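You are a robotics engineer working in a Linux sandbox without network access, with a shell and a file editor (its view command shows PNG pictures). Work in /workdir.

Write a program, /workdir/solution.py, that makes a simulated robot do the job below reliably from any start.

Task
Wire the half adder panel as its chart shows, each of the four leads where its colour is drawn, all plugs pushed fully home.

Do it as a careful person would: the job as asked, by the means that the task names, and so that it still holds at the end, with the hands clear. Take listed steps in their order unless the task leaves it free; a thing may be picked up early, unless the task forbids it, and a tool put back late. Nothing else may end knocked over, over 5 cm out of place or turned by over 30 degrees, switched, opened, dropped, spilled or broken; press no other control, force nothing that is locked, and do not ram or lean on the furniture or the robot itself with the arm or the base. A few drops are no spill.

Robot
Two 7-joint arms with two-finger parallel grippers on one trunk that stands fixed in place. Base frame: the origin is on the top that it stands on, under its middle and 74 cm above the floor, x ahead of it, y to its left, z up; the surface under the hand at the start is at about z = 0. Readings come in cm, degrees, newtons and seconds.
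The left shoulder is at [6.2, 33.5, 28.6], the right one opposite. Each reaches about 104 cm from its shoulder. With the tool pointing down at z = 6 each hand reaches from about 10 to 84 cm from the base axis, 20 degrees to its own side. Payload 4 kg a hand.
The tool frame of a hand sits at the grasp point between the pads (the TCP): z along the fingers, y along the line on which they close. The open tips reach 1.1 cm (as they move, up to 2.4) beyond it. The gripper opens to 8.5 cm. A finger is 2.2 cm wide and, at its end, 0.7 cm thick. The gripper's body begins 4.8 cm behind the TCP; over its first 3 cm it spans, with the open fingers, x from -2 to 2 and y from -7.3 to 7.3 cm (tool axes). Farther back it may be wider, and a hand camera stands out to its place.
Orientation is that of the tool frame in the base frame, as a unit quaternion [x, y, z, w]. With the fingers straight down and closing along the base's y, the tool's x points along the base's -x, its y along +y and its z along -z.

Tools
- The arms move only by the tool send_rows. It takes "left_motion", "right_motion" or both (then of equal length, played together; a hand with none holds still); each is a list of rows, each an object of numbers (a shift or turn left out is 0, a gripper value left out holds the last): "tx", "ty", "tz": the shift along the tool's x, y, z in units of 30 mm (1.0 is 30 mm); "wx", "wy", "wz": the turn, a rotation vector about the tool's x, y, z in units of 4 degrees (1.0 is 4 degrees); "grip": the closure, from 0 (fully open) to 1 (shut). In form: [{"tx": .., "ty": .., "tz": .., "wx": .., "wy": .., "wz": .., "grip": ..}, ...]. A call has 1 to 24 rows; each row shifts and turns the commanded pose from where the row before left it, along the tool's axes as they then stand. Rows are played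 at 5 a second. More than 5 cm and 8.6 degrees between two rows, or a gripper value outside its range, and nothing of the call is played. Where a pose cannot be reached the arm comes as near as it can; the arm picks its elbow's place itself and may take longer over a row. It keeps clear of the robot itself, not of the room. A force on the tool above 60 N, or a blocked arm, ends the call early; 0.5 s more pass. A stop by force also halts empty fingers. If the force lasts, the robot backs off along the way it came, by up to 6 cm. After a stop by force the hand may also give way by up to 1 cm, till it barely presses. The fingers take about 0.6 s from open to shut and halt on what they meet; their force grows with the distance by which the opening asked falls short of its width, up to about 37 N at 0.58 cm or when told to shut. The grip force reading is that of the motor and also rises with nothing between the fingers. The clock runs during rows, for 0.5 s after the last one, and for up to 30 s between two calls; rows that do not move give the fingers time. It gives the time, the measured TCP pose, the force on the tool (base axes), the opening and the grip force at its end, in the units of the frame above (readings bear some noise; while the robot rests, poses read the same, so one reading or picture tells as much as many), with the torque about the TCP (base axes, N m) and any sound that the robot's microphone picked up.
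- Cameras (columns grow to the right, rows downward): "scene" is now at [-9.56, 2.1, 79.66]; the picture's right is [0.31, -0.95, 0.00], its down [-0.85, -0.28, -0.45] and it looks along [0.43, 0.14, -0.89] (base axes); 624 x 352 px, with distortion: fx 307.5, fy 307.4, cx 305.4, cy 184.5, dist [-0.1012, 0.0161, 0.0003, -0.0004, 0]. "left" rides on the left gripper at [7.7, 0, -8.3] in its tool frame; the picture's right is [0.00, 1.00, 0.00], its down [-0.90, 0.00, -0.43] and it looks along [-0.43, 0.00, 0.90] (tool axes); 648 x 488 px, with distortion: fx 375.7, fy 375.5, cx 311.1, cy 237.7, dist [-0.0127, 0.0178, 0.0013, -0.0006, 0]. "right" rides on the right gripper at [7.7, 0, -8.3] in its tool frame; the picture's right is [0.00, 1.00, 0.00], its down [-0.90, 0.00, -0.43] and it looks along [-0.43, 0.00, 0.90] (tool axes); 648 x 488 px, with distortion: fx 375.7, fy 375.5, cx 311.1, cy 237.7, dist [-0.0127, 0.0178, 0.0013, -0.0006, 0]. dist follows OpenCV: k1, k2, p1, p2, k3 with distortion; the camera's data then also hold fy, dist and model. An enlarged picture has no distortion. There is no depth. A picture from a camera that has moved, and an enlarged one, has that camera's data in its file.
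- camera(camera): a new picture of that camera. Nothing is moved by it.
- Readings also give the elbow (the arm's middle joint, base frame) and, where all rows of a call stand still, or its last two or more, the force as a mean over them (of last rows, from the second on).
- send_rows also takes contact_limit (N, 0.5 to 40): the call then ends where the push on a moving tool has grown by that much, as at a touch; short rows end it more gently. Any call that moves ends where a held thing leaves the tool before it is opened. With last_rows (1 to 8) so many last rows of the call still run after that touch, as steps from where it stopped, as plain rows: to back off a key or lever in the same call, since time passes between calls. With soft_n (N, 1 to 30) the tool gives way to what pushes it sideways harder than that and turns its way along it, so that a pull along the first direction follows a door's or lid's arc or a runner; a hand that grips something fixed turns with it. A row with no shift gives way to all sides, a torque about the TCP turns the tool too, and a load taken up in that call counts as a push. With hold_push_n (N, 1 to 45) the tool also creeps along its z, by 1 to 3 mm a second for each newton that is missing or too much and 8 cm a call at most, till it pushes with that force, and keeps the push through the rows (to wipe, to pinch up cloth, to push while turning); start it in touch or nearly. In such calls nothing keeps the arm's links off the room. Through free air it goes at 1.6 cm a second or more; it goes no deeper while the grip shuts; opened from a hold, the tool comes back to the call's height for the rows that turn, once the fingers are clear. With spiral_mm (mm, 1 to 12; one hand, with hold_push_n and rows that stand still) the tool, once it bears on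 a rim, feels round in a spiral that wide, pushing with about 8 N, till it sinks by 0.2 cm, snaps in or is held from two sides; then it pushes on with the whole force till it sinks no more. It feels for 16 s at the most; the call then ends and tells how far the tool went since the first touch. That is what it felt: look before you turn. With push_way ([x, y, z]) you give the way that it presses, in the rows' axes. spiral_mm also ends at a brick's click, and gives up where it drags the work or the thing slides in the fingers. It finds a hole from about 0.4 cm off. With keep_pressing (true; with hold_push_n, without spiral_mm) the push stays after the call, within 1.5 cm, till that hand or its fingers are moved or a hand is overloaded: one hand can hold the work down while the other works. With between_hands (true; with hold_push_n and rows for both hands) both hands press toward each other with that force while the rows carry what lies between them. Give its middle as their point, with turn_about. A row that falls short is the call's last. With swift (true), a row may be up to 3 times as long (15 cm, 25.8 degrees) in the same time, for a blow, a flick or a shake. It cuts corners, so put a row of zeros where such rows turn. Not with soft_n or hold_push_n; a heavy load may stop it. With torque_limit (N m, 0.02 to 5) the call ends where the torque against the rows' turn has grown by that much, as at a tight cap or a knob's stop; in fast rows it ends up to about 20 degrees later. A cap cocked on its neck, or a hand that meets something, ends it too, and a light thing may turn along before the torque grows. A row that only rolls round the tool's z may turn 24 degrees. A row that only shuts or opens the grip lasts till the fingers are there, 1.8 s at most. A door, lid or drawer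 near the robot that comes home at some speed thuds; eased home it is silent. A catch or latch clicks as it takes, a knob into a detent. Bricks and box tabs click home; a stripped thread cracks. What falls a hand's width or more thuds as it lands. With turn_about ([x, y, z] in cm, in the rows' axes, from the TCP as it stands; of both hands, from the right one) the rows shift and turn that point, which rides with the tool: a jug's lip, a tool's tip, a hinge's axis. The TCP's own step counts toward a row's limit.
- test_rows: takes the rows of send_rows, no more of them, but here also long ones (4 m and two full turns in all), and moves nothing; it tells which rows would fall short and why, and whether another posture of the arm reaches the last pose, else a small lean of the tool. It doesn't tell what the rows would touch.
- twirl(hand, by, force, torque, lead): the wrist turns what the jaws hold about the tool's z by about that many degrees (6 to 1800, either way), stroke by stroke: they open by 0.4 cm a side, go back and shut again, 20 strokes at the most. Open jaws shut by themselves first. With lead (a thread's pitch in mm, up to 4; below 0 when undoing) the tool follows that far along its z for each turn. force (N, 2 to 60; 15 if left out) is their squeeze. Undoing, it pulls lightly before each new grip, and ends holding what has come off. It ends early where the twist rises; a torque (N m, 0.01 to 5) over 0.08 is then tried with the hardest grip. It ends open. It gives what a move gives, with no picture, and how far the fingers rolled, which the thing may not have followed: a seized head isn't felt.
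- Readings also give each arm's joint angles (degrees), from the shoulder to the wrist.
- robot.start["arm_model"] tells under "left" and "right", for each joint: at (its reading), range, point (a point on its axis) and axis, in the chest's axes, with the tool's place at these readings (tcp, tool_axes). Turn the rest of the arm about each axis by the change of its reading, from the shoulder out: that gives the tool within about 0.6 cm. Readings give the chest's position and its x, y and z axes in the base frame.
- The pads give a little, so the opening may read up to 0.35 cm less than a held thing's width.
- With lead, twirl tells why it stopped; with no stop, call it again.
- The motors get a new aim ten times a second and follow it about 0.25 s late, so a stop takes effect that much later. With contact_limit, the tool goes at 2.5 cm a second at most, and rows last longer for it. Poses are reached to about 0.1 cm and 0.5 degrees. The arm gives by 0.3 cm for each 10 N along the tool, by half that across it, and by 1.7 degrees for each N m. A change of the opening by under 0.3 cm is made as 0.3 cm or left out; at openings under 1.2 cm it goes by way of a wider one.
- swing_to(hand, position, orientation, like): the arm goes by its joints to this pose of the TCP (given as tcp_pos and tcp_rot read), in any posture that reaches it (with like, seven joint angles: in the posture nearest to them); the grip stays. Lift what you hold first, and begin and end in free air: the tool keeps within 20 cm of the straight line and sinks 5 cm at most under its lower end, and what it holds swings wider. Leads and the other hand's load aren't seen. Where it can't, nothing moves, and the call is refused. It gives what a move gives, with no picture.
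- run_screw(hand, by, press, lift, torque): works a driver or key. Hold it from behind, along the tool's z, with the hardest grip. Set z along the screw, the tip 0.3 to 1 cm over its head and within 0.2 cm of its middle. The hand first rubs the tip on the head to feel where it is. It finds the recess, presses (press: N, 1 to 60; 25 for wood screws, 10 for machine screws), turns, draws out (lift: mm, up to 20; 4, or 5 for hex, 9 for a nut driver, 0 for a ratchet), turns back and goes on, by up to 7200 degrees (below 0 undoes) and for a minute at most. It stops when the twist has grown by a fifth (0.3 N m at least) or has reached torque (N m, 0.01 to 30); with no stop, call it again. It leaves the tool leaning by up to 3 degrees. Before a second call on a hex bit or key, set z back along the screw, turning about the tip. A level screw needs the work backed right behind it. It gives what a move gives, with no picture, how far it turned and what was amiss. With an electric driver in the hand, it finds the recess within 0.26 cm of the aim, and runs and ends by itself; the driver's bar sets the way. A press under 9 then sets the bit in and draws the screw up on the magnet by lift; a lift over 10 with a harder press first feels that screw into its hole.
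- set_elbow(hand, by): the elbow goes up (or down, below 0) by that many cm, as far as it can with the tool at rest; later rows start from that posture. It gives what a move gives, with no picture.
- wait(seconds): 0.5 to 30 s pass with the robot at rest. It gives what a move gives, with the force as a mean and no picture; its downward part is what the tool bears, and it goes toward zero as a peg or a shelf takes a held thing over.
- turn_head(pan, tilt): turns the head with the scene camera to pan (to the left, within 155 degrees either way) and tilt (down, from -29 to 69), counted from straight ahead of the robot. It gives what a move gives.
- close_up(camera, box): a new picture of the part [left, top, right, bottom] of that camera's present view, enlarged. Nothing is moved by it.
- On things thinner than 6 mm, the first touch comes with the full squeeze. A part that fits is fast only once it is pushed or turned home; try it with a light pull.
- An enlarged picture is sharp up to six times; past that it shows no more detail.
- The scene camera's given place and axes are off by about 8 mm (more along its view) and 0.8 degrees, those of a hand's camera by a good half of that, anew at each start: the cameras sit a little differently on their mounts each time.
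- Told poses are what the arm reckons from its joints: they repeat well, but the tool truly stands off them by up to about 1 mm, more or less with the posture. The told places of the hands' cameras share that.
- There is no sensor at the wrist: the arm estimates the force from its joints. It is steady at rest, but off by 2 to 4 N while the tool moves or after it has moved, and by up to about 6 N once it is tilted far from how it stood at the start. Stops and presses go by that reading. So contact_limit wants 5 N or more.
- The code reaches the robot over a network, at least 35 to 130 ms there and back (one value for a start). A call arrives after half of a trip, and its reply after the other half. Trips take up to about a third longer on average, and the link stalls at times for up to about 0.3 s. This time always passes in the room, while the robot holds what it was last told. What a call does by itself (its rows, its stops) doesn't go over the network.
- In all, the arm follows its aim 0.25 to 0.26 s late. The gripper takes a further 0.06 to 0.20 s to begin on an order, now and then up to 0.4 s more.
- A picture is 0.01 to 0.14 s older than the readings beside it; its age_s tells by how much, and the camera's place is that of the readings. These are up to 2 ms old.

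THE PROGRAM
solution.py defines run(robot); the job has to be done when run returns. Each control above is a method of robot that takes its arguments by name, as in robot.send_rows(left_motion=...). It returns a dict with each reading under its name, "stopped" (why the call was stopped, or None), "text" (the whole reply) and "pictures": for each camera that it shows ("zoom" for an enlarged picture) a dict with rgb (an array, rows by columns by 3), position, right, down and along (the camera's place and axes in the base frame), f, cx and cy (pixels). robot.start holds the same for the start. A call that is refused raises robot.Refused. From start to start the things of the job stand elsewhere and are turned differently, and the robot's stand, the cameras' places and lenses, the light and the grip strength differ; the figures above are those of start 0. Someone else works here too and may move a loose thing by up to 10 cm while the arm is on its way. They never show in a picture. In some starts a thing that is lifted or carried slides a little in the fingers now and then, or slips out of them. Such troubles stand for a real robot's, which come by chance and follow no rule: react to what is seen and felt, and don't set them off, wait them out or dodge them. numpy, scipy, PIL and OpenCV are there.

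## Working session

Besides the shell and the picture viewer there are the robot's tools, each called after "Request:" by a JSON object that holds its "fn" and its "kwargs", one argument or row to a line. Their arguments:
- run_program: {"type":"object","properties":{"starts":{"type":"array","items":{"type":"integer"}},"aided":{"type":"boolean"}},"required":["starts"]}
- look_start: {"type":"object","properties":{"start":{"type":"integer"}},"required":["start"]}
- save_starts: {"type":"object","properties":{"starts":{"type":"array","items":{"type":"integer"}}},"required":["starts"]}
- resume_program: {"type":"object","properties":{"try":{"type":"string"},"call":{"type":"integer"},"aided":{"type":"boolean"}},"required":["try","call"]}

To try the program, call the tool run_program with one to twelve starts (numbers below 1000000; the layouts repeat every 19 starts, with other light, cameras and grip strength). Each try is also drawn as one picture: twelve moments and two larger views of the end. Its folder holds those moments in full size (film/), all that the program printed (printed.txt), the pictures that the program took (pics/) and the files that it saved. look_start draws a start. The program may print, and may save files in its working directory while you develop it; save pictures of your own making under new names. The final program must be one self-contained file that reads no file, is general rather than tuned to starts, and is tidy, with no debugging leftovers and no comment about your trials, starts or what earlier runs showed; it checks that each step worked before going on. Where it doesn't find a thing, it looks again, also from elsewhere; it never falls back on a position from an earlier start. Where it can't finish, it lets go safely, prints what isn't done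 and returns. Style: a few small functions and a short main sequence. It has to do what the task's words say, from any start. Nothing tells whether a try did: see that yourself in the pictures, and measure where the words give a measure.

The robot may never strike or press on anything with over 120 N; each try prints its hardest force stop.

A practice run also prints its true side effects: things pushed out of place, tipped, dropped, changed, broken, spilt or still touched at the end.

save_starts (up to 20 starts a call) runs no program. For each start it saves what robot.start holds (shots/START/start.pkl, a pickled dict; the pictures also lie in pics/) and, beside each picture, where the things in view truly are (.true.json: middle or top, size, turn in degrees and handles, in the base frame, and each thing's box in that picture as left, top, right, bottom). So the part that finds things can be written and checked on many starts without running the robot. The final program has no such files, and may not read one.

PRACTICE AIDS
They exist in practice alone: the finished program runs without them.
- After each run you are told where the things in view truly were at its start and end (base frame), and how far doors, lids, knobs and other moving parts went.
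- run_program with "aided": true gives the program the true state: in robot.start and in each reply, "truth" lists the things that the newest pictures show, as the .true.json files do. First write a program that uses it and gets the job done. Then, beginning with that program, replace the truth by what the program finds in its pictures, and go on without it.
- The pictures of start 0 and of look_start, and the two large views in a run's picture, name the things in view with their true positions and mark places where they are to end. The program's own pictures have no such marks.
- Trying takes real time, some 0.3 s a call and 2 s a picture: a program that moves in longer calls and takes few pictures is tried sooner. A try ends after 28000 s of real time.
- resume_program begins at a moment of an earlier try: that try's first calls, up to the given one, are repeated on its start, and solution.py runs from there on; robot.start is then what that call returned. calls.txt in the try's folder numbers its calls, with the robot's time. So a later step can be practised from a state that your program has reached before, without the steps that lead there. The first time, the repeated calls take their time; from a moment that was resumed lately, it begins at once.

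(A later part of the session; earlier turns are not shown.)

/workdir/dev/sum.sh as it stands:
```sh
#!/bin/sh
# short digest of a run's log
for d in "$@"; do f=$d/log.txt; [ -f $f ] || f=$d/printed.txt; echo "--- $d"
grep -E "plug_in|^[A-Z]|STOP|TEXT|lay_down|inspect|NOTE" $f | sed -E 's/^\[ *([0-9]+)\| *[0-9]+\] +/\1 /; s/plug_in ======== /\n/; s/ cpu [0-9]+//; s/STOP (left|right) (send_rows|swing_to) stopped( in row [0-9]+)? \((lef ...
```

Request:
{"fn": "run_program", "kwargs": {
  "starts": [0,1,2,6,8,13,15,18],
  "aided": true
}}

```text
start 0: the program crashed; ended at 1503 s after 886 calls; force stops 0; side effects: ha green lead a is still touched; picture: runs/014_start0/film.png
truly, at the start (base frame, cm): red patch lead middle [45.6, -5.8, 0.3]; red banana plug middle [36.5, -3.2, 0.6], turned -100.0 degrees; red banana plug middle [35.7, -7.1, 0.6], turned -100.0 degrees; yellow patch lead middle [25.9, 24.9, 0.3]; yellow banana plug middle [15.3, 22.6, 0.6], turned -67.0 degrees; yellow banana plug middle [16.8, 18.8, 0.6], turned -67.0 degrees; blue patch lead middle [35.7, 28.8, 0.4]; blue banana plug middle [25.8, 34.2, 0.6], turned -107.0 degrees; blue banana plug middle [24.9, 29.1, 0.6], turned -107.0 degrees; green patch lead middle [26.2, -6.9, 0.3]; green banana plug middle [16.8, -1.4, 0.6], turned -110.0 degrees; green banana plug middle [15.4, -5.2, 0.6], turned -110.0 degrees; half adder chart middle [61.7, 10.3, 13.3], turned -95.0 degrees; iron core middle [43.5, -29.0, 3.5], turned -85.0 degrees; blue coil middle [27.0, -30.4, 2.3], turned -95.0 degrees; thumb nut middle [35.5, -33.0, 0.8], turned 90.0 degrees
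truly, at the end (base frame, cm): red patch lead middle [41.8, 16.8, 8.5]; red banana plug middle [37.9, 8.8, 4.5], turned 15.0 degrees; yellow patch lead middle [34.9, 17.3, 6.2]; yellow banana plug middle [30.3, 8.8, 4.5], turned -170.0 degrees; blue patch lead middle [35.8, 18.0, 6.2]; blue banana plug middle [30.3, 17.2, 4.5], turned -75.0 degrees; blue banana plug middle [34.7, 8.8, 4.5], turned -149.0 degrees; green patch lead middle [25.6, 17.1, 4.5]; green banana plug middle [14.3, 23.5, 0.9], turned 75.0 degrees; green banana plug middle [27.1, 8.8, 4.5], turned -104.0 degrees
A upper: the right arm has no clear way
A upper: the pin did not find the socket
A lower: the pin did not find the socket
AND upper: the right arm has no clear way
AND upper: no yellow plug lies so that it can be plugged in
B lower: the pin did not find the socket
time cap

start 1: the program crashed; ended at 1500 s after 932 calls; force stops 0; side effects: none; picture: runs/014_start1/film.png
truly, at the start (base frame, cm): red patch lead middle [28.5, -3.7, 0.3]; red banana plug middle [17.6, -3.6, 0.6], turned -80.0 degrees; red banana plug middle [18.3, -7.5, 0.6], turned -80.0 degrees; yellow patch lead middle [27.1, 22.8, 0.3]; yellow banana plug middle [17.1, 21.9, 0.6], turned -84.0 degrees; yellow banana plug middle [17.5, 18.0, 0.6], turned -84.0 degrees; blue patch lead middle [24.7, 27.3, 0.3]; blue banana plug middle [15.7, 30.2, 0.6], turned -120.0 degrees; blue banana plug middle [13.7, 26.8, 0.6], turned -120.0 degrees; green patch lead middle [40.6, -18.8, 0.3]; green banana plug middle [29.9, -16.7, 0.6], turned -90.0 degrees; green banana plug middle [29.8, -20.7, 0.6], turned -90.0 degrees; half adder chart middle [56.5, 15.4, 13.3], turned -95.0 degrees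; iron core middle [43.5, -29.0, 3.5], turned -85.0 degrees; blue coil middle [27.0, -30.4, 2.3], turned -95.0 degrees; thumb nut middle [35.5, -33.0, 0.8], turned 90.0 degrees
truly, at the end (base frame, cm): red patch lead middle [39.3, 11.5, 6.0]; red banana plug middle [37.9, 17.2, 4.5], turned -119.0 degrees; red banana plug middle [37.9, 8.8, 4.5], turned -135.0 degrees; yellow patch lead middle [30.3, 14.6, 6.4]; yellow banana plug middle [34.7, 17.2, 4.5], turned 41.0 degrees; yellow banana plug middle [30.3, 8.8, 4.5], turned 137.0 degrees; blue patch lead middle [33.0, 15.8, 7.5]; blue banana plug middle [34.7, 8.8, 4.5], turned -150.0 degrees; blue banana plug middle [30.3, 17.2, 4.5], turned 46.0 degrees; green patch lead middle [32.2, 13.9, 8.2]; green banana plug middle [27.1, 8.8, 4.5], turned -15.0 degrees; green banana plug middle [27.1, 17.2, 4.5], turned 1.0 degrees; half adder chart middle [56.5, 15.4, 13.3], turned -95.0 degrees
XOR upper: the plug did not come up with the hand
A lower: the pin did not find the socket
B upper: the plug has slipped from the fingers
B upper: the pin did not find the socket
B upper: no loose blue plug was found
time cap

start 2: the program crashed; ended at 1501 s after 971 calls; force stops 0; side effects: none; picture: runs/014_start2/film.png
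truly, at the start (base frame, cm): red patch lead middle [44.4, 9.0, 0.3]; red banana plug middle [34.5, 10.3, 0.6], turned -93.0 degrees; red banana plug middle [34.3, 6.3, 0.6], turned -93.0 degrees; yellow patch lead middle [26.8, 34.8, 3.0]; yellow banana plug middle [16.6, 36.2, 0.6], turned -113.0 degrees; blue patch lead middle [34.9, 44.0, 0.3]; blue banana plug middle [27.1, 51.5, 0.6], turned -123.0 degrees; blue banana plug middle [24.9, 48.2, 0.6], turned -123.0 degrees; green patch lead middle [31.2, 2.7, 0.3]; green banana plug middle [20.2, 2.8, 0.6], turned -75.0 degrees; green banana plug middle [21.2, -1.1, 0.6], turned -75.0 degrees; iron core middle [43.5, -14.0, 3.5], turned -85.0 degrees; blue coil middle [27.0, -15.4, 2.3], turned -95.0 degrees; thumb nut middle [35.5, -18.0, 0.8], turned 90.0 degrees; half adder chart middle [60.2, 26.2, 13.3], turned -92.0 degrees
truly, at the end (base frame, cm): red patch lead middle [37.2, 15.1, 4.1]; red banana plug middle [33.2, 7.3, 0.7], turned 2.0 degrees; red banana plug middle [37.9, 23.8, 4.5], turned -89.0 degrees; yellow patch lead middle [33.4, 36.0, 4.1]; yellow banana plug middle [23.6, 47.6, 0.7], turned -135.0 degrees; yellow banana plug middle [34.7, 32.2, 4.5], turned 88.0 degrees; blue patch lead middle [36.8, 31.4, 11.5]; blue banana plug middle [30.3, 32.2, 4.5], turned -45.0 degrees; blue banana plug middle [34.7, 23.8, 4.5], turned -15.0 degrees; green patch lead middle [31.3, 2.8, 0.3]; green banana plug middle [20.3, 2.8, 0.6], turned -74.0 degrees; green banana plug middle [21.2, -1.1, 0.6], turned -75.0 degrees; blue coil middle [27.0, -15.4, 2.3], turned -95.0 degrees; iron core middle [43.5, -14.0, 3.5], turned -85.0 degrees; thumb nut middle [35.5, -18.0, 0.8], turned 90.0 degrees
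A upper: the red plug is not where it was seen
A upper: the red plug is not where it was seen
A upper: the plug does not go home
A upper: the plug does not go home
A lower: the plug does not go home
time cap

start 6: the program crashed; ended at 1504 s after 890 calls; force stops 0; side effects: none; picture: runs/014_start6/film.png
truly, at the start (base frame, cm): red patch lead middle [41.3, -5.4, 0.3]; red banana plug middle [32.5, -3.3, 0.6], turned -87.0 degrees; red banana plug middle [32.7, -7.3, 0.6], turned -87.0 degrees; yellow patch lead middle [25.8, 20.8, 2.0]; yellow banana plug middle [15.7, 18.6, 0.6], turned -66.0 degrees; yellow banana plug middle [17.3, 15.0, 0.6], turned -66.0 degrees; blue patch lead middle [27.4, 27.1, 0.3]; blue banana plug middle [16.6, 28.2, 0.6], turned -85.0 degrees; blue banana plug middle [16.9, 24.2, 0.6], turned -85.0 degrees; green patch lead middle [32.4, -10.3, 0.3]; green banana plug middle [23.0, -4.4, 0.6], turned -104.0 degrees; green banana plug middle [22.0, -8.3, 0.6], turned -104.0 degrees; half adder chart middle [55.5, 14.6, 13.3], turned -91.0 degrees; iron core middle [43.5, -29.0, 3.5], turned -85.0 degrees; blue coil middle [27.0, -30.4, 2.3], turned -95.0 degrees; thumb nut middle [35.5, -33.0, 0.8], turned 90.0 degrees
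truly, at the end (base frame, cm): red patch lead middle [42.0, 5.0, 3.8]; red banana plug middle [32.0, -1.6, 0.7], turned 120.0 degrees; red banana plug middle [37.9, 8.8, 4.5], turned 15.0 degrees; yellow patch lead middle [31.1, 17.4, 7.3]; yellow banana plug middle [34.7, 17.2, 4.5], turned -88.0 degrees; yellow banana plug middle [30.3, 8.8, 4.5], turned -75.0 degrees; blue patch lead middle [37.8, 15.6, 10.6]; blue banana plug middle [30.3, 17.2, 4.5], turned -135.0 degrees; blue banana plug middle [34.7, 8.8, 4.5], turned -103.0 degrees; green patch lead middle [25.9, 16.9, 6.4]; green banana plug middle [27.1, 8.8, 4.5], turned -103.0 degrees; green banana plug middle [27.1, 17.2, 4.5], turned -45.0 degrees; iron core middle [43.5, -29.0, 3.5], turned -85.0 degrees; half adder chart middle [55.5, 14.6, 13.3], turned -91.0 degrees; blue coil middle [27.0, -30.4, 2.3], turned -95.0 degrees; thumb nut middle [35.5, -33.0, 0.8], turned 90.0 degrees
A upper: the right arm has no clear way
A upper: the right arm has no clear way
A upper: the right arm has no clear way
A upper: the right arm has no clear way
AND upper: the pin did not find the socket
AND upper: the plug did not come up with the hand
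AND upper: the yellow plug is not where it was seen
A upper: the right arm has no clear way
A upper: the right arm has no clear way
A upper: the right arm has no clear way
A upper: the right arm has no clear way
A upper: the right arm has no clear way
A upper: the right arm has no clear way
A upper: the right arm has no clear way
time cap

start 8: the program ran to its end; ended at 1172 s after 690 calls; force stops 0; side effects: none; picture: runs/014_start8/film.png
truly, at the start (base frame, cm): red patch lead middle [18.6, -8.5, 0.3]; red banana plug middle [9.0, -3.4, 0.6], turned -108.0 degrees; red banana plug middle [7.7, -7.2, 0.6], turned -108.0 degrees; yellow patch lead middle [37.3, 24.5, 0.3]; yellow banana plug middle [28.6, 30.2, 0.6], turned -121.0 degrees; yellow banana plug middle [26.5, 26.7, 0.6], turned -121.0 degrees; blue patch lead middle [35.7, 34.4, 0.3]; blue banana plug middle [26.3, 39.9, 0.6], turned -110.0 degrees; blue banana plug middle [24.9, 36.1, 0.6], turned -110.0 degrees; green patch lead middle [30.5, -20.0, 0.3]; green banana plug middle [22.1, -13.8, 0.6], turned -123.0 degrees; green banana plug middle [19.9, -17.1, 0.6], turned -123.0 degrees; half adder chart middle [52.5, 0.4, 13.3], turned -89.0 degrees; iron core middle [33.5, -29.0, 3.5], turned -85.0 degrees; thumb nut middle [25.5, -33.0, 0.8], turned 90.0 degrees
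truly, at the end (base frame, cm): red patch lead middle [28.8, 11.7, 5.8]; red banana plug middle [27.9, 17.2, 4.5], turned -120.0 degrees; red banana plug middle [27.9, 8.8, 4.5], turned -105.0 degrees; yellow patch lead middle [23.3, 13.1, 6.0]; yellow banana plug middle [24.7, 17.2, 4.6], turned -14.0 degrees; yellow banana plug middle [20.3, 8.8, 4.5], turned 139.0 degrees; blue patch lead middle [22.4, 15.0, 6.2]; blue banana plug middle [20.3, 17.2, 4.5], turned -14.0 degrees; blue banana plug middle [24.7, 8.8, 4.5], turned -14.0 degrees; green patch lead middle [21.8, 15.1, 7.9]; green banana plug middle [17.1, 8.8, 4.5], turned 0.0 degrees; green banana plug middle [17.1, 17.2, 4.5], turned 45.0 degrees
B lower: the pin did not find the socket
All eight plugs are home.

start 13: the program crashed; ended at 1501 s after 907 calls; force stops 0; side effects: none; picture: runs/014_start13/film.png
truly, at the start (base frame, cm): red patch lead middle [45.1, -5.3, 0.3]; red banana plug middle [34.0, -4.6, 0.6], turned -74.0 degrees; red banana plug middle [35.1, -8.4, 0.6], turned -74.0 degrees; yellow patch lead middle [27.2, 24.6, 0.3]; yellow banana plug middle [18.6, 29.4, 0.6], turned -125.0 degrees; yellow banana plug middle [16.3, 26.1, 0.6], turned -125.0 degrees; blue patch lead middle [38.0, 34.6, 0.3]; blue banana plug middle [27.7, 31.1, 0.6], turned -83.0 degrees; green patch lead middle [40.9, -21.2, 0.3]; green banana plug middle [32.3, -15.6, 0.6], turned -125.0 degrees; green banana plug middle [30.1, -18.9, 0.6], turned -125.0 degrees; half adder chart middle [55.8, 19.0, 13.3], turned -85.0 degrees; iron core middle [43.5, -29.0, 3.5], turned -85.0 degrees; blue coil middle [27.0, -30.4, 2.3], turned -95.0 degrees; thumb nut middle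 [35.5, -33.0, 0.8], turned 90.0 degrees
truly, at the end (base frame, cm): red patch lead middle [42.7, 13.0, 11.9]; red banana plug middle [37.9, 8.8, 4.5], turned -104.0 degrees; red banana plug middle [37.9, 17.2, 4.5], turned -45.0 degrees; yellow patch lead middle [31.1, 17.2, 7.0]; yellow banana plug middle [34.7, 17.2, 4.5], turned -88.0 degrees; yellow banana plug middle [30.3, 8.8, 4.5], turned -60.0 degrees; blue patch lead middle [29.2, 18.0, 6.4]; blue banana plug middle [30.3, 17.2, 4.8], turned 172.0 degrees; blue banana plug middle [34.7, 8.8, 4.6], turned -14.0 degrees; green patch lead middle [21.7, 15.5, 3.7]; green banana plug middle [27.1, 8.8, 4.6], turned -95.0 degrees; green banana plug middle [19.1, 13.4, 0.7], turned 136.0 degrees
B lower: the pin did not find the socket
B lower: the plug has slipped from the fingers
B lower: the fingers did not close on the plug alone
B lower: the plug did not come up with the hand
B lower: the pin did not find the socket
time cap

start 15: the program crashed; ended at 1500 s after 933 calls; force stops 0; side effects: ha blue lead a is still touched; ha blue lead is still touched; ha green lead is still touched; picture: runs/014_start15/film.png
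truly, at the start (base frame, cm): red patch lead middle [30.9, 2.3, 0.3]; red banana plug middle [20.8, 6.3, 0.6], turned -101.0 degrees; red banana plug middle [20.0, 2.4, 0.6], turned -101.0 degrees; yellow patch lead middle [46.8, 38.0, 0.3]; yellow banana plug middle [37.8, 40.7, 0.6], turned -90.0 degrees; yellow banana plug middle [37.8, 36.7, 0.6], turned -90.0 degrees; blue patch lead middle [30.3, 41.9, 0.3]; blue banana plug middle [19.7, 39.9, 0.6], turned -69.0 degrees; blue banana plug middle [21.1, 36.2, 0.6], turned -69.0 degrees; green patch lead middle [39.2, -2.8, 0.3]; green banana plug middle [28.3, -2.7, 0.6], turned -80.0 degrees; green banana plug middle [29.0, -6.7, 0.6], turned -80.0 degrees; iron core middle [43.5, -19.0, 3.5], turned -85.0 degrees; blue coil middle [27.0, -20.4, 2.3], turned -95.0 degrees; thumb nut middle [35.5, -23.0, 0.8], turned 90.0 degrees; half adder chart middle [60.7, 23.0, 13.3], turned -89.0 degrees
truly, at the end (base frame, cm): red patch lead middle [39.0, 24.7, 6.4]; red banana plug middle [37.9, 27.2, 4.5], turned -105.0 degrees; red banana plug middle [37.9, 18.8, 4.5], turned -89.0 degrees; yellow patch lead middle [31.0, 22.5, 6.0]; yellow banana plug middle [34.7, 27.2, 4.5], turned -164.0 degrees; yellow banana plug middle [30.3, 18.8, 4.5], turned -176.0 degrees; blue patch lead middle [33.4, 22.8, 9.1]; blue banana plug middle [30.3, 27.3, 4.7], turned -29.0 degrees; blue banana plug middle [34.7, 18.8, 4.6], turned -13.0 degrees; green patch lead middle [31.1, 25.1, 6.4]; green banana plug middle [27.1, 18.8, 4.5], turned -15.0 degrees; green banana plug middle [27.1, 27.2, 4.5], turned 29.0 degrees; half adder chart middle [60.7, 23.0, 13.3], turned -89.0 degrees
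A upper: the pin did not find the socket
time cap

start 18: the program crashed; ended at 1504 s after 845 calls; force stops 0; side effects: none; picture: runs/014_start18/film.png
truly, at the start (base frame, cm): red patch lead middle [19.2, 17.8, 0.3]; red banana plug middle [11.4, 25.6, 0.6], turned -119.0 degrees; red banana plug middle [9.5, 22.1, 0.6], turned -119.0 degrees; yellow patch lead middle [39.9, 47.4, 2.3]; yellow banana plug middle [29.8, 50.2, 0.6], turned -84.0 degrees; yellow banana plug middle [30.2, 46.3, 0.6], turned -84.0 degrees; blue patch lead middle [28.2, 50.6, 0.3]; green patch lead middle [30.8, 0.1, 0.3]; green banana plug middle [20.7, 4.2, 0.6], turned -102.0 degrees; green banana plug middle [19.9, 0.3, 0.6], turned -102.0 degrees; half adder chart middle [53.1, 36.8, 13.3], turned -82.0 degrees; iron core middle [38.5, -9.0, 3.5], turned -85.0 degrees; thumb nut middle [30.5, -13.0, 0.8], turned 90.0 degrees; blue coil middle [22.0, -10.4, 2.3], turned -95.0 degrees; transformer leaflet middle [57.9, -27.0, 13.3], turned -90.0 degrees; clamp bar middle [42.5, -27.0, 0.6], turned -88.0 degrees
truly, at the end (base frame, cm): red patch lead middle [32.6, 31.0, 5.8]; red banana plug middle [32.9, 37.2, 4.5], turned 164.0 degrees; red banana plug middle [32.9, 28.8, 4.5], turned -26.0 degrees; yellow patch lead middle [25.1, 29.9, 5.9]; yellow banana plug middle [29.7, 37.2, 4.5], turned 132.0 degrees; yellow banana plug middle [25.3, 28.8, 4.5], turned -2.0 degrees; blue patch lead middle [24.0, 29.1, 6.1]; blue banana plug middle [29.7, 28.8, 4.5], turned -13.0 degrees; blue banana plug middle [25.3, 37.2, 4.5], turned -93.0 degrees; green patch lead middle [30.8, 0.1, 0.3]; green banana plug middle [20.7, 4.2, 0.6], turned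 -102.0 degrees; green banana plug middle [19.9, 0.3, 0.6], turned -102.0 degrees; blue coil middle [22.0, -10.4, 2.3], turned -95.0 degrees; iron core middle [38.5, -9.0, 3.5], turned -85.0 degrees; thumb nut middle [30.5, -13.0, 0.8], turned 90.0 degrees; half adder chart middle [53.1, 36.8, 13.3], turned -82.0 degrees
A upper: the plug does not go home
AND upper: the left arm has no clear way
AND upper: no yellow plug lies so that it can be plugged in
time cap
```

```bash
cd /workdir; dev/sum.sh runs/014_start0 runs/014_start1 runs/014_start2 runs/014_start6
```

```text
--- runs/014_start0

red 4|146 snap|157 NOTE rise 0.02/-0.01 (0.0)|
red 0|180 tug NOTE|A upper: the right arm has no clear way|
red 0|247 STOP touch|A upper: the pin did not find the socket|280 lay_down |280 NOTE refused swing_to was refused: it found no way there; nothing moved [ 57.  33. -19|280 NOTE refused swing_to was refused: it found no way there; nothing moved [ 57.  33. -19|
red 0|390 snap|401 NOTE rise 0.02/-0.07 (0.0)|
yellow 1|462 sweep NOTE 0.30|474 sweep NOTE 0.20|486 sweep NOTE 0.30|506 STOP touch|518 STOP touch|536 STOP touch|A lower: the pin did not find the socket|540 lay_down |
yellow 1|640 snap|651 NOTE rise 0.04/-0.01 (0.0)|
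blue 5|724 snap|735 NOTE rise -0.07/-0.05 (0.0)|
blue 2|804 snap|816 NOTE rise 0.01/0.09 (0.0)|
yellow 6|836 tug NOTE|AND upper: the right arm has no clear way|
yellow 6|861 tug NOTE|878 STOP touch|909 tug NOTE|957 tug NOTE|1032 lay_down |AND upper: no yellow plug lies so that it can be plugged in|
yellow 6|1115 snap|1126 NOTE rise -0.04/-0.09 (0.0)|
green 7|1186 sweep NOTE 0.30|1192 STOP touch|1195 sweep NOTE 0.30|1206 sweep NOTE 0.30|1225 snap|1235 NOTE rise -0.00/-0.02 (0.0)|
green 3|1295 sweep NOTE 0.10|1306 sweep NOTE 0.10|1312 STOP touch|1316 sweep NOTE 0.10|1322 STOP touch|1333 snap|1344 NOTE rise 0.03/0.05 (0.0)|1348 inspect |
green 3|1411 pop|1419 sweep NOTE 0.20|1430 sweep NOTE 0.20|1446 STOP touch|1451 STOP touch|1457 STOP touch|1462 STOP touch|1468 STOP touch|1474 STOP touch|1480 STOP touch|B lower: the pin did not find the socket|1484 lay_down |
--- runs/014_start1

red 4|112 STOP the held thing left the tool|112 thud|XOR upper: the plug did not come up with the hand|
red 4|183 snap|193 NOTE rise 0.00/-0.00 (0.0)|
red 0|244 lay_down |244 NOTE refused swing_to was refused: it found no way there; nothing moved [  56.   19.  |337 snap|348 NOTE rise -0.00/-0.01 (0.0)|
yellow 1|419 sweep NOTE 0.20|430 sweep NOTE 0.20|441 sweep NOTE 0.30|472 STOP touch|A lower: the pin did not find the socket|493 lay_down |503 NOTE refused swing_to was refused: it found no way there; nothing moved [ 75.  38.   3|512 STOP touch|
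yellow 1|559 NOTE refused swing_to was refused: it found no way there; nothing moved [ 47.  38. -29|559 NOTE refused swing_to was refused: it found no way there; nothing moved [ 47.  38. -29|559 NOTE refused swing_to was refused: it found no way there; nothing moved [ 47.  38. -29|564 NOTE refused swing_to was refused: it found no way there; nothing moved [ 56.  30. -10|585 snap|596 NOTE rise -0.00/-0.04 (0.0)|
blue 5|658 STOP touch|663 STOP touch|674 snap|684 NOTE rise 0.05/-0.05 (0.0)|
blue 2|738 sweep NOTE 0.30|749 sweep NOTE 0.40|760 sweep NOTE 0.20|786 NOTE rise 0.40/-0.21 (0.0)|790 STOP the held thing left the tool|B upper: the plug has slipped from the fingers|
blue 2|877 sweep NOTE 0.40|892 STOP touch|897 STOP touch|902 STOP touch|907 STOP touch|912 STOP touch|917 STOP touch|922 STOP touch|B upper: the pin did not find the socket|927 lay_down |
blue 2|1030 sweep NOTE 0.10|1041 sweep NOTE 0.10|1052 sweep NOTE 0.10|1058 STOP touch|1076 NOTE rise 0.56/0.58 (0.6)|1080 snap|1089 NOTE rise 0.01/-0.00 (0.0)|
yellow 6|1160 snap|1171 NOTE rise -0.01/-0.04 (0.0)|
green 7|1237 snap|1247 NOTE rise 0.01/0.04 (0.0)|
green 3|1298 NOTE refused swing_to was refused: it found no way there; nothing moved [ 38.  29.  -|1319 snap|1327 NOTE rise -0.01/-0.07 (0.0)|1331 inspect |
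blue 2|1420 TEXT left hand out of reach, approached as far as the arm can: row 4 (row 4: joint 4,|B upper: no loose blue plug was found|
blue 2|
--- runs/014_start2

red 4|128 lay_down |221 snap|232 NOTE rise 0.01/0.01 (0.0)|
red 0|260 tug NOTE|A upper: the red plug is not where it was seen|
red 0|A upper: the red plug is not where it was seen|
red 0|406 lay_down |510 NOTE rise 0.47/0.36 (0.5)|531 NOTE rise 0.50/0.44 (0.5)|558 NOTE rise 0.52/0.46 (0.5)|579 NOTE rise 0.51/0.49 (0.5)|615 NOTE rise 0.74/0.61 (0.7)|635 NOTE rise 0.72/0.71 (0.7)|A upper: the plug does not go home|644 lay_down |644 NOTE refused swing_to was refused: it found no way there; nothing moved [ 37.  46. -36|
red 0|712 TEXT right hand out of reach, approached as far as the arm can: row 4 (row 4: joint 4 |730 NOTE refused swing_to was refused: it found no way there; nothing moved [ 62.  64.   1|730 NOTE refused swing_to was refused: it found no way there; nothing moved [ 62.  64.   1|737 NOTE refused swing_to was refused: it found no way there; nothing moved [ 60.  51.  -3|773 NOTE rise 0.52/0.47 (0.5)|793 NOTE rise 0.45/0.40 (0.5)|814 NOTE rise 0.45/0.31 (0.5)|841 NOTE rise 0.41/0.37 (0.4)|866 NOTE rise 0.41/0.37 (0.4)|893 NOTE rise 0.57/0.47 (0.6)|913 NOTE rise 0.55/0.38 (0.6)|A upper: the plug does not go home|921 lay_down |
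yellow 1|1024 NOTE rise 0.50/0.48 (0.5)|1044 NOTE rise 0.47/0.43 (0.5)|1056 STOP touch|1079 NOTE rise 0.62/0.57 (0.6)|1099 NOTE rise 0.63/0.61 (0.6)|1125 NOTE rise 0.49/0.39 (0.5)|1144 NOTE rise 0.53/0.37 (0.5)|A lower: the plug does not go home|1152 lay_down |1152 NOTE refused swing_to was refused: it found no way there; nothing moved [79. 45. -5. |
yellow 1|1190 TEXT right hand out of reach, approached as far as the arm can: row 3 (row 3: joint 4|1219 NOTE refused swing_to was refused: it found no way there; nothing moved [ 71.  60.  -|1241 snap|1253 NOTE rise -0.00/-0.04 (0.0)|
blue 5|1337 snap|1345 NOTE rise 0.02/0.00 (0.0)|
blue 2|1417 snap|1425 NOTE rise -0.02/0.07 (0.0)|
yellow 6|1476 lay_down |
--- runs/014_start6

red 4|127 lay_down |222 STOP touch|228 STOP touch|240 STOP touch|246 STOP touch|257 snap|268 NOTE rise -0.02/-0.09 (0.0)|
red 0|291 tug NOTE|A upper: the right arm has no clear way|
red 0|316 tug NOTE|A upper: the right arm has no clear way|
red 0|343 tug NOTE|A upper: the right arm has no clear way|
red 0|368 tug NOTE|A upper: the right arm has no clear way|
yellow 1|454 STOP touch|460 STOP touch|483 NOTE rise 0.46/0.42 (0.4)|488 snap|502 NOTE rise 0.06/-0.03 (0.0)|
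blue 5|561 sweep NOTE 0.30|577 STOP touch|583 STOP touch|589 STOP touch|594 STOP touch|600 STOP touch|610 snap|621 NOTE rise 0.03/-0.02 (0.0)|
blue 2|680 sweep NOTE 0.10|691 sweep NOTE 0.10|703 sweep NOTE 0.20|724 snap|734 NOTE rise -0.01/-0.00 (0.0)|
yellow 6|825 STOP touch|830 STOP touch|836 STOP touch|841 STOP touch|847 STOP touch|852 STOP touch|857 STOP touch|AND upper: the pin did not find the socket|862 lay_down |
yellow 6|952 STOP the held thing left the tool|AND upper: the plug did not come up with the hand|
yellow 6|AND upper: the yellow plug is not where it was seen|
yellow 6|1057 snap|1067 NOTE rise -0.01/-0.05 (0.0)|
green 7|1139 snap|1148 NOTE rise 0.03/0.05 (0.0)|
green 3|1208 sweep NOTE 0.20|1214 STOP touch|1218 sweep NOTE 0.30|1230 sweep NOTE 0.30|1244 STOP touch|1250 STOP touch|1256 STOP touch|1276 NOTE rise 0.44/0.41 (0.5)|1283 snap|1297 NOTE rise 0.01/-0.16 (0.0)|1301 inspect |
red 0|1329 tug NOTE|A upper: the right arm has no clear way|
red 0|1355 tug NOTE|A upper: the right arm has no clear way|
red 0|1384 tug NOTE|A upper: the right arm has no clear way|
red 0|1413 tug NOTE|A upper: the right arm has no clear way|1423 inspect |
red 0|1448 tug NOTE|A upper: the right arm has no clear way|
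red 0|1472 tug NOTE|A upper: the right arm has no clear way|
red 0|1495 tug NOTE|A upper: the right arm has no clear way|
```

```bash
cd /workdir; dev/sum.sh runs/014_start8 runs/014_start13 runs/014_start15 runs/014_start18
```

```text
--- runs/014_start8

red 4|139 snap|149 NOTE rise -0.01/-0.03 (0.0)|
red 0|203 lay_down |277 sweep NOTE 0.10|289 sweep NOTE 0.10|294 STOP touch|298 sweep NOTE 0.10|315 snap|323 NOTE rise 0.03/-0.01 (0.0)|
yellow 1|394 sweep NOTE 0.10|400 STOP touch|403 sweep NOTE 0.30|409 STOP touch|420 snap|428 NOTE rise 0.03/-0.03 (0.0)|
blue 5|508 snap|516 NOTE rise -0.01/0.00 (0.0)|
blue 2|592 snap|600 NOTE rise -0.04/-0.02 (0.0)|
yellow 6|677 snap|685 NOTE rise 0.00/0.01 (0.0)|
green 7|731 lay_down |816 STOP touch|821 STOP touch|831 snap|841 NOTE rise -0.02/-0.38 (0.0)|
green 3|919 sweep NOTE 0.30|925 STOP touch|928 sweep NOTE 0.30|940 sweep NOTE 0.20|954 STOP touch|960 STOP touch|966 STOP touch|971 STOP touch|976 STOP touch|982 STOP touch|988 STOP touch|B lower: the pin did not find the socket|992 lay_down |1001 NOTE refused swing_to was refused: it found no way there; nothing moved [ 66.  37. -2|1001 NOTE refused swing_to was refused: it found no way there; nothing moved [ 66.  37. -2|1001 NOTE refused swing_to was refused: it found no way there; nothing moved [ 66.  37. -2|1016 STOP touch|
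green 3|1100 sweep NOTE 0.20|1111 sweep NOTE 0.20|1122 sweep NOTE 0.20|1140 snap|1151 NOTE rise -0.05/-0.04 (0.0)|1156 inspect |All eight plugs are home.|
--- runs/014_start13

red 4|126 lay_down |206 snap|215 NOTE rise -0.02/-0.06 (0.0)|
red 0|282 snap|293 NOTE rise -0.02/0.00 (0.0)|
yellow 1|365 sweep NOTE 0.20|376 sweep NOTE 0.10|382 STOP touch|386 sweep NOTE 0.20|404 snap|415 NOTE rise -0.01/-0.04 (0.0)|
blue 5|528 snap|536 NOTE rise 0.04/0.06 (0.0)|
blue 2|607 snap|614 NOTE rise 0.03/-0.03 (0.0)|
yellow 6|678 lay_down |773 sweep NOTE 0.20|779 STOP touch|782 sweep NOTE 0.20|793 sweep NOTE 0.40|807 STOP touch|813 STOP touch|823 snap|832 NOTE rise 0.01/-0.02 (0.0)|
green 7|883 lay_down |968 snap|977 NOTE rise -0.00/-0.01 (0.0)|
green 3|1035 sweep NOTE 0.20|1041 STOP touch|1044 sweep NOTE 0.10|1050 STOP touch|1053 sweep NOTE 0.20|1073 STOP touch|1078 STOP touch|1084 STOP touch|1096 STOP touch|1101 STOP touch|B lower: the pin did not find the socket|1106 lay_down |1114 NOTE refused swing_to was refused: it found no way there; nothing moved [  43.   32. |1118 STOP the arm was blocked|1118 NOTE refused swing_to was refused: it found no way there; nothing moved [  41.   38. |1118 NOTE refused swing_to was refused: it found no way there; nothing moved [  41.   38. |1118 NOTE refused swing_to was refused: it found no way there; nothing moved [  41.   38. |1128 STOP the held thing left the tool|
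green 3|1197 NOTE refused swing_to was refused: it found no way there; nothing moved [ 89.  38.   |1209 sweep NOTE 0.20|1214 STOP the held thing left the tool|B lower: the plug has slipped from the fingers|
green 3|1276 STOP the held thing left the tool|B lower: the fingers did not close on the plug alone|
green 3|1324 STOP the held thing left the tool|B lower: the plug did not come up with the hand|1325 inspect |
green 3|1377 sweep NOTE 0.20|1388 sweep NOTE 0.20|1394 STOP touch|1397 sweep NOTE 0.20|1411 STOP touch|1417 STOP touch|1422 STOP touch|1428 STOP touch|1433 STOP touch|1438 STOP touch|1443 STOP touch|B lower: the pin did not find the socket|1448 lay_down |1466 STOP touch|
green 3|
--- runs/014_start15

red 4|137 snap|149 NOTE rise 0.02/0.05 (0.0)|
red 0|195 lay_down |284 NOTE rise 0.28/0.20 (0.2)|303 NOTE rise 0.30/-0.06 (0.2)|330 NOTE rise 0.53/0.49 (0.5)|348 NOTE rise 0.48/0.39 (0.5)|357 snap|368 NOTE rise 0.20/0.08 (0.1)|373 pop|374 sweep NOTE 1.30|386 sweep NOTE 1.40|397 sweep NOTE 0.30|411 STOP touch|A upper: the pin did not find the socket|449 lay_down |466 STOP touch|
red 0|551 sweep NOTE 0.10|562 sweep NOTE 0.10|568 STOP touch|571 sweep NOTE 0.10|585 STOP touch|590 STOP touch|600 snap|610 NOTE rise 0.02/-0.02 (0.0)|
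yellow 1|662 lay_down |737 lay_down |764 STOP touch|836 STOP touch|865 snap|876 NOTE rise -0.01/-0.06 (0.0)|
blue 5|952 sweep NOTE 0.30|956 STOP touch|975 snap|978 NOTE rise 0.07/0.06 (0.0)|
blue 2|1044 snap|1053 NOTE rise 0.00/0.01 (0.0)|1057 pop|
yellow 6|1118 sweep NOTE 0.30|1133 STOP touch|1148 NOTE rise 0.66/0.69 (0.9)|1154 snap|1163 NOTE rise 0.02/-0.27 (0.0)|
green 7|1228 snap|1237 NOTE rise -0.00/0.03 (0.0)|
green 3|1301 NOTE refused swing_to was refused: it found no way there; nothing moved [ 35.  14. -1|1320 snap|1328 NOTE rise 0.05/-0.03 (0.0)|1332 inspect |
blue 2|1383 lay_down |1485 NOTE rise 0.47/0.44 (0.5)|
--- runs/014_start18
63 TEXT right hand out of reach, approached as far as the arm can: row 3 (row 3: joint 4 a|
red 4|140 snap|152 NOTE rise 0.03/-0.03 (0.0)|
red 0|250 NOTE rise 0.64/0.61 (0.6)|271 NOTE rise 0.63/0.02 (0.6)|321 NOTE rise 0.71/0.59 (0.7)|342 NOTE rise 0.58/0.41 (0.6)|364 NOTE rise 0.62/-0.26 (0.6)|411 NOTE rise 0.95/0.95 (1.2)|432 NOTE rise 0.74/-0.18 (0.8)|455 NOTE rise 0.19/-0.38 (0.5)|A upper: the plug does not go home|463 lay_down |485 STOP touch|
red 0|532 lay_down |620 snap|629 NOTE rise 0.03/-0.07 (0.0)|
yellow 1|652 TEXT right hand out of reach, approached as far as the arm can: row 3 (row 3: joint 4 |680 lay_down |708 NOTE refused swing_to was refused: it found no way there; nothing moved [  18.   16.  |769 lay_down |858 snap|868 NOTE rise -0.02/-0.22 (0.0)|
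blue 5|930 sweep NOTE 0.10|949 snap|958 NOTE rise 0.04/-0.21 (0.0)|
blue 2|1002 lay_down |1094 sweep NOTE 0.50|1105 sweep NOTE 0.20|1116 sweep NOTE 0.30|1134 snap|1144 NOTE rise -0.03/-0.27 (0.0)|
yellow 6|1166 tug NOTE|AND upper: the left arm has no clear way|
yellow 6|1186 tug NOTE|1234 tug NOTE|1296 tug NOTE|1372 lay_down |AND upper: no yellow plug lies so that it can be plugged in|
yellow 6|1481 snap|1493 NOTE rise 0.02/-0.05 (0.0)|
green 7|
```

```bash
cd /workdir; awk '/^\[  1[5-9][0-9]/ || /^\[  [2-5][0-9][0-9]/ || /^[A-Z]/' runs/014_start0/log.txt | cut -c1-260 | head -150
```

```text
[  150| 191]  bear 26 F [-1.7 -6.3 26. ] tcp [38.52  6.91  6.4 ]
[  157| 200]  fit ['v026'] [0.9] c=[38.02  8.84  4.49] yaw=-71.5 tilt=0.6 d [ 0.    0.01 -0.02] [-0.6  0. ]  TRUE [37.9, 8.9, 4.5] 15.0 1
[  157| 200]  fit ['v026'] [0.9] c=[38.02  8.84  4.49] yaw=-71.3 tilt=0.6 d [0.   0.01 0.28] [-0.6  0. ]  TRUE [37.9, 8.9, 4.5] 15.0 1
[  157| 200]  fit ['v026'] [0.61] c=[38.03  8.85  4.86] yaw=-73.0 tilt=0.5 d [0.   0.   0.21] [-0.5  0. ]  TRUE [37.9, 8.9, 4.5] 15.0 1
[  157| 200] NOTE rise 0.02/-0.01 (0.0)
[  157| 200]  release c=[37.97  8.85  4.41] yaw=-109.9 tilt=0.4 F [ 0.4 -1.2  1.9]
[  162| 203] plug_in ======== red 0 cpu 30
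[  168| 208]  travel right n 904 i 18 q [42.  9. -2. 93. -0. 77. 30.] tcp [32.6 -6.1 32.9]
[  171| 215]  find v027 red ['c=[35.56 -1.72  0.92] yaw=48.4 tilt=61.2']  TRUE [35.1, -1.6, 1.6] -46.0 52; [37.9, 8.9, 4.5] 15.0 1
[  176| 222]  travel right n 1086 i 1 q [ 43.  -3.  -2. 106.  -6.  68.  32.] tcp [27.8 -7.1 33.4]
[  180| 226]  fit ['v030', 'v031', 'v032'] [0.93 0.93 0.93] c=[35.28 -1.51  1.79] yaw=47.3 tilt=53.2 d [ 0.26  0.01 -0.66] [  0.4 -20.3]  TRUE [35.1, -1.6, 1.6] -46.0 52
[  180| 233]  plan_pick -> None
[  180| 237]  plan_rescue -> None
[  180| 237] tug NOTE
[  180| 237]  cord_paths -> 0
A upper: the right arm has no clear way
[  186| 241] plug_in ======== red 0 cpu 42
[  190| 245]   swing off [ 61.03  -1.12   0.17 103.71  -0.43  76.02  14.25] [ 52.8  -1.1  -7.7 103.7  -0.7  75.8  14.6]
[  190| 245]  travel right n 904 i 0 q [ 53.  -1.  -8. 104.  -1.  76.  15.] tcp [20.6 -6.1 32.9]
[  193| 251]  find v033 red ['c=[35.56 -1.68  0.91] yaw=46.6 tilt=68.9']  TRUE [35.1, -1.6, 1.6] -46.0 52; [37.9, 8.9, 4.5] 15.0 1
[  198| 256]  travel right n 1087 i 0 q [49. 10. -4. 89.  0. 79. 22.] tcp [29.2 -1.6 33.9]
[  202| 262]  fit ['v036', 'v037', 'v038'] [0.93 0.93 0.89] c=[35.27 -1.52  1.46] yaw=47.6 tilt=53.1 d [ 0.67 -0.24 -0.73] [  0.2 -10.9]  TRUE [35.1, -1.6, 1.6] -46.0 52
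[  202| 269]  plan_pick -> ('right', 'c=[35.26 -1.51  1.56] yaw=47.6 tilt=53.1')
[  213| 274]  travel right n 97 i 5 q [ 86.  29.  -3. 133.  83.  45. 110.] tcp [28.1  1.1 13.4]
[  214| 277]  fit ['v039', 'v040'] [0.93 0.9 ] c=[35.21 -1.54  1.68] yaw=45.8 tilt=52.7 d [ 0.08  0.09 -0.08] [-1.4 -0.4]  TRUE [35.1, -1.6, 1.6] -46.0 52
[  218| 280]  fit ['v039', 'v040', 'v041'] [0.92 0.9  0.65] c=[35.25 -1.52  1.58] yaw=46.1 tilt=52.3 d [-0.08 -0.05  0.07] [ 0.2 -0.4]  TRUE [35.1, -1.6, 1.6] -46.0 52
[  222| 284]  grip 1.33 36.6 F [-0.3  2.7  3.6] tcp [33.37 -1.93  3.67]
[  231| 297]  travel right n 542 i 14 q [ 59.  35. -18. 110.  87.  35.  63.] tcp [36.4 16.4 14.6]
[  231| 299]  fit ['v043'] [0.79] c=[38.02 17.34 12.27] yaw=-143.6 tilt=0.3 d [0.   0.07 0.25] [-0.3 -0. ]  TRUE [37.8, 17.2, 12.3] -76.0 4
[  235| 303]  fit ['v044'] [0.53] c=[38.04 17.28  6.83] yaw=37.8 tilt=0.4 d [-0.   -0.03 -0.02] [ 0.6 -0.1]  TRUE [37.9, 17.1, 6.9] -76.0 4
[  235| 303]  sight_socket -> [37.98 17.27  3.39]
[  236| 306]  fit ['v045'] [0.51] c=[37.94 17.27  6.34] yaw=36.5 tilt=0.8 d [-0.   -0.02 -0.  ] [ 0.5 -0. ]  TRUE [37.8, 17.1, 6.4] -76.0 4
[  247| 319]   STOP right send_rows stopped in row 13 (right hand): the force on the tool changed by as much as was asked; the commanded pose now lies on the row's line, as far along as  [ 60.   42.8 -16.3 112.7 104.   35.6  44.8] [36.22 16.22  8.16]
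A upper: the pin did not find the socket
[  280| 360] lay_down 
[  280| 365] NOTE refused swing_to was refused: it found no way there; nothing moved [ 57.  33. -19. 109.  84.  34.  68.] [ 42.  43. -15. 104.  71. -21. -37.]
[  280| 366] NOTE refused swing_to was refused: it found no way there; nothing moved [ 57.  33. -19. 109.  84.  34.  68.] [ 71.  36.   8. 110.  76.  -5.  -0.]
[  293| 379]  travel right n 276 i 2 q [ 14.  62. -58.  94.  73.  10. -15.] tcp [40.6 26.6 13.8]
[  298| 387]  release c=[40.64 29.    0.7 ] yaw=179.8 tilt=90.1 F [-1.5 -0.3  3.8]
[  304| 393] plug_in ======== red 0 cpu 58
[  311| 401]  travel right n 904 i 18 q [ -3.  18. -63.  92.  16.  79.  13.] tcp [32.6 -6.1 32.8]
[  321| 412]  travel right n 1067 i 3 q [-17. -21. -36. 114. -14.  83.  74.] tcp [ 20.7 -19.1  32.8]
[  331| 428]  travel right n 759 i 26 q [  1.  22. -50.  92.  -2.  62.  59.] tcp [35.7  2.  30.8]
[  334| 433]  find v052 red ['c=[40.54 28.86  0.58] yaw=-166.3 tilt=90.9']  TRUE [40.4, 28.7, 0.6] -165.0 90; [37.9, 8.8, 4.5] 15.0 0
[  342| 445]  travel right n 254 i 8 q [ 39.  32. -18.  67.  -8.  69.  54.] tcp [37.6 17.5 31.3]
[  345| 449]  fit ['v055', 'v056', 'v057'] [0.92 0.65 0.92] c=[40.58 28.79  0.67] yaw=-165.1 tilt=90.0 d [ 0.06 -0.05  0.02] [3.5 0.2]  TRUE [40.4, 28.7, 0.6] -165.0 90
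[  345| 453]  plan_pick -> ('right', 'c=[40.59 28.8   0.61] yaw=-165.1 tilt=90.0')
[  352| 456]  travel right n 94 i 1 q [ 37.  52.  -1.  76. -58.  49. 106.] tcp [46.1 23.5 13.4]
[  353| 458]  fit ['v058', 'v059'] [0.92 0.92] c=[40.59 28.73  0.72] yaw=-165.2 tilt=90.0 d [ 0.11 -0.01 -0.07] [-0.1 -0. ]  TRUE [40.4, 28.7, 0.6] -165.0 90
[  358| 461]  fit ['v058', 'v059', 'v060'] [0.92 0.92 0.92] c=[40.61 28.71  0.77] yaw=-165.2 tilt=89.9 d [ 0.16  0.01 -0.03] [ 0.1 -0.1]  TRUE [40.4, 28.7, 0.6] -165.0 90
[  362| 466]  grip 1.24 36.8 F [-1.6 -0.8  2.3] tcp [41.09 26.84  2.51]
[  376| 486]  travel right n 399 i 13 q [ 79.  39.   1. 104.  74.  41.  55.] tcp [36.  16.8 14.4]
[  376| 487]  fit ['v062'] [0.62] c=[38.04 17.35 12.36] yaw=40.3 tilt=0.2 d [0.   0.01 0.09] [ 0.2 -0. ]  TRUE [37.9, 17.3, 12.4] -77.0 1
[  379| 491]  fit ['v063'] [0.67] c=[37.96 17.21  6.91] yaw=89.2 tilt=0.2 d [ 0.   -0.   -0.02] [-0.2 -0.1]  TRUE [37.8, 17.1, 6.9] -77.0 1
[  379| 491]  sight_socket -> [38.   17.27  3.37]
[  380| 494]  fit ['v064'] [0.71] c=[38.07 17.29  6.26] yaw=65.9 tilt=0.2 d [0.   0.03 0.05] [ 0.1 -0. ]  TRUE [37.9, 17.2, 6.3] -77.0 1
[  385| 499]  entered [ 0.05  0.07 -0.47] F [1.4 2.3 6.3]
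[  390| 505]   TEXT heard: snap snap
[  393| 508]  bear 26 F [-3.4 -4.4 25.5] tcp [36.07 16.78  6.43]
[  401| 516]  fit ['v065'] [0.9] c=[38.   17.26  4.49] yaw=-1.1 tilt=0.1 d [ 0.   -0.01 -0.02] [0.1 0. ]  TRUE [37.9, 17.2, 4.5] -76.0 0
[  401| 516]  fit ['v065'] [0.9] c=[38.   17.26  4.49] yaw=-2.0 tilt=0.1 d [ 0.   -0.01  0.28] [0.1 0. ]  TRUE [37.9, 17.2, 4.5] -76.0 0
[  401| 517]  fit ['v065'] [0.9] c=[38.   17.26  4.49] yaw=-0.9 tilt=0.1 d [ 0.   -0.01  0.58] [0.1 0. ]  TRUE [37.9, 17.2, 4.5] -76.0 0
[  401| 517] NOTE rise 0.02/-0.07 (0.0)
[  401| 517]  release c=[38.08 17.33  4.38] yaw=105.4 tilt=0.7 F [-0.7  1.6  2.6]
[  405| 519] plug_in ======== yellow 1 cpu 76
[  411| 525]  travel right n 394 i 2 q [77. 15. -0. 92.  1. 51. -3.] tcp [17.7 18.  30.8]
[  414| 530]  find v066 yellow ['c=[15.5  22.68  0.63] yaw=-66.0 tilt=90.9', 'c=[16.6  18.93  0.66] yaw=-63.1 tilt=63.7']  TRUE [15.3, 22.6, 0.6] -67.0 90; [16.8, 18.8, 0.6] -67.0 90
[  418| 534]  travel right n 415 i 19 q [73. 21.  2. 78. -1. 70.  3.] tcp [21.5 17.2 33. ]
[  422| 539]  fit ['v069', 'v070', 'v071'] [0.9  0.9  0.92] c=[15.41 22.61  0.33] yaw=-66.9 tilt=89.2 d [-0.33 -0.11  0.25] [ 2.8 -2.4]  TRUE [15.3, 22.6, 0.6] -67.0 90
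[  422| 539]  fit ['v069', 'v070', 'v071'] [0.92 0.92 0.9 ] c=[16.9  18.88  0.36] yaw=-66.6 tilt=89.9 d [-0.24  0.03  0.18] [0.3 0.1]  TRUE [16.8, 18.8, 0.6] -67.0 90
[  422| 542]  plan_pick -> ('right', 'c=[16.93 18.9   0.61] yaw=-66.6 tilt=90.0')
[  434| 548]  travel right n 28 i 0 q [ 57.  67.  -3.  37. -21. 109. 143.] tcp [24.4 17.8 13.9]
[  436| 550]  fit ['v072', 'v073'] [0.9 0.9] c=[16.96 18.96  0.55] yaw=-66.7 tilt=90.3 d [-0.06  0.05 -0.05] [-0.1  0.3]  TRUE [16.8, 18.8, 0.6] -67.0 90
[  440| 554]  fit ['v072', 'v073', 'v074'] [0.9  0.89 0.9 ] c=[16.99 18.93  0.71] yaw=-66.7 tilt=90.1 d [ 0.1  -0.04 -0.02] [-0.   0.1]  TRUE [16.8, 18.8, 0.6] -67.0 90
[  444| 556]  grip 1.24 36.3 F [-0.2 -0.6  2.2] tcp [18.65 19.62  2.65]
[  456| 574]  travel right n 245 i 12 q [86. 46. -0. 94. 64. 59. 49.] tcp [32.8 17.3 14.2]
[  456| 576]  fit ['v076'] [0.64] c=[34.8  17.34 12.26] yaw=43.1 tilt=0.3 d [-0.    0.    0.18] [ 0.3 -0.1]  TRUE [34.8, 17.3, 12.3] -91.0 1
[  459| 580]  fit ['v077'] [0.72] c=[34.84 17.24  6.96] yaw=59.3 tilt=0.2 d [ 0.    0.01 -0.  ] [-0.1  0. ]  TRUE [34.8, 17.2, 7.0] -91.0 1
[  459| 581]  sight_socket -> [34.76 17.26  3.38]
[  461| 583]  fit ['v078'] [0.71] c=[34.75 17.25  6.22] yaw=-151.9 tilt=0.2 d [ 0.   -0.    0.02] [0.1 0. ]  TRUE [34.7, 17.2, 6.2] -91.0 1
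[  462| 583] sweep NOTE 0.30
[  473| 597]  fit ['v079'] [0.68] c=[34.71 17.25  6.3 ] yaw=165.6 tilt=0.3 d [-0.    0.02 -0.06] [-0.2 -0.2]  TRUE [35.0, 17.2, 6.3] -90.0 12
[  474| 598] sweep NOTE 0.20
[  485| 612]  fit ['v080'] [0.69] c=[34.71 17.26  6.19] yaw=68.1 tilt=0.4 d [-0.    0.    0.01] [-0.1 -0.2]  TRUE [35.0, 17.2, 6.2] -90.0 12
[  486| 613] sweep NOTE 0.30
[  506| 636]   STOP right send_rows stopped in row 13 (right hand): the force on the tool changed by as much as was asked; the commanded pose now lies on the row's line, as far along as  [87.2 52.7  0.8 94.5 67.  55.4 40.9] [32.51 17.26  7.75]
[  518| 648]   STOP right send_rows stopped in row 13 (right hand): the force on the tool changed by as much as was asked; the commanded pose now lies on the row's line, as far along as  [87.2 52.5  0.6 94.9 67.5 55.2 41. ] [32.37 17.29  7.78]
[  536| 664]   STOP right send_rows stopped in row 13 (right hand): the force on the tool changed by as much as was asked; the commanded pose now lies on the row's line, as far along as  [86.4 52.7  0.7 94.6 68.  55.  41. ] [33.17 17.28  7.75]
A lower: the pin did not find the socket
[  540| 671] lay_down 
[  552| 689]  travel right n 269 i 4 q [ 58.  47. -12.  84.  50.  14. -48.] tcp [39.1 33.4 13.8]
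[  558| 696]  release c=[40.09 35.26  1.1 ] yaw=150.3 tilt=90.6 F [-1.1 -1.6  5.1]
[  563| 702] plug_in ======== yellow 1 cpu 89
[  568| 706]  travel right n 394 i 20 q [ 47.  22. -23.  84.   7.  54.   5.] tcp [29.7 18.1 30.8]
[  571| 711]  find v081 yellow ['c=[22.21 22.86  0.62] yaw=-76.0 tilt=89.9', 'c=[40.17 34.42  0.32] yaw=104.5 tilt=94.2']  TRUE [22.0, 22.7, 0.7] -76.0 90; [40.0, 34.3, 0.7] 108.0 90
[  577| 717]  travel right n 483 i 1 q [79. 20. -2. 80.  2. 70. -6.] tcp [15.  17.4 32.9]
[  581| 721]  fit ['v084', 'v085', 'v086'] [0.89 0.92 0.9 ] c=[22.15 22.77  0.63] yaw=-75.4 tilt=91.1 d [ 0.05 -0.01  0.19] [-0.6  1.2]  TRUE [22.0, 22.7, 0.7] -76.0 90
[  586| 725]  travel right n 252 i 20 q [ 58.  34.  13.  63. -18.  65.  31.] tcp [42.9 21.  31.1]
[  589| 729]  fit ['v087', 'v088', 'v089'] [0.86 0.92 0.89] c=[40.14 34.35  0.63] yaw=108.4 tilt=89.5 d [-0.   -0.03  0.14] [ 0.9 -0.5]  TRUE [40.0, 34.3, 0.7] 108.0 90
[  589| 732]  plan_pick -> ('right', 'c=[40.14 34.36  0.61] yaw=108.4 tilt=90.0')
[  598| 737]  travel right n 36 i 1 q [ 80.  48.   2.  79.  52.  44. -96.] tcp [35.4 28.5 13.8]
AND upper: the right arm has no clear way
AND upper: no yellow plug lies so that it can be plugged in
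B lower: the pin did not find the socket
```

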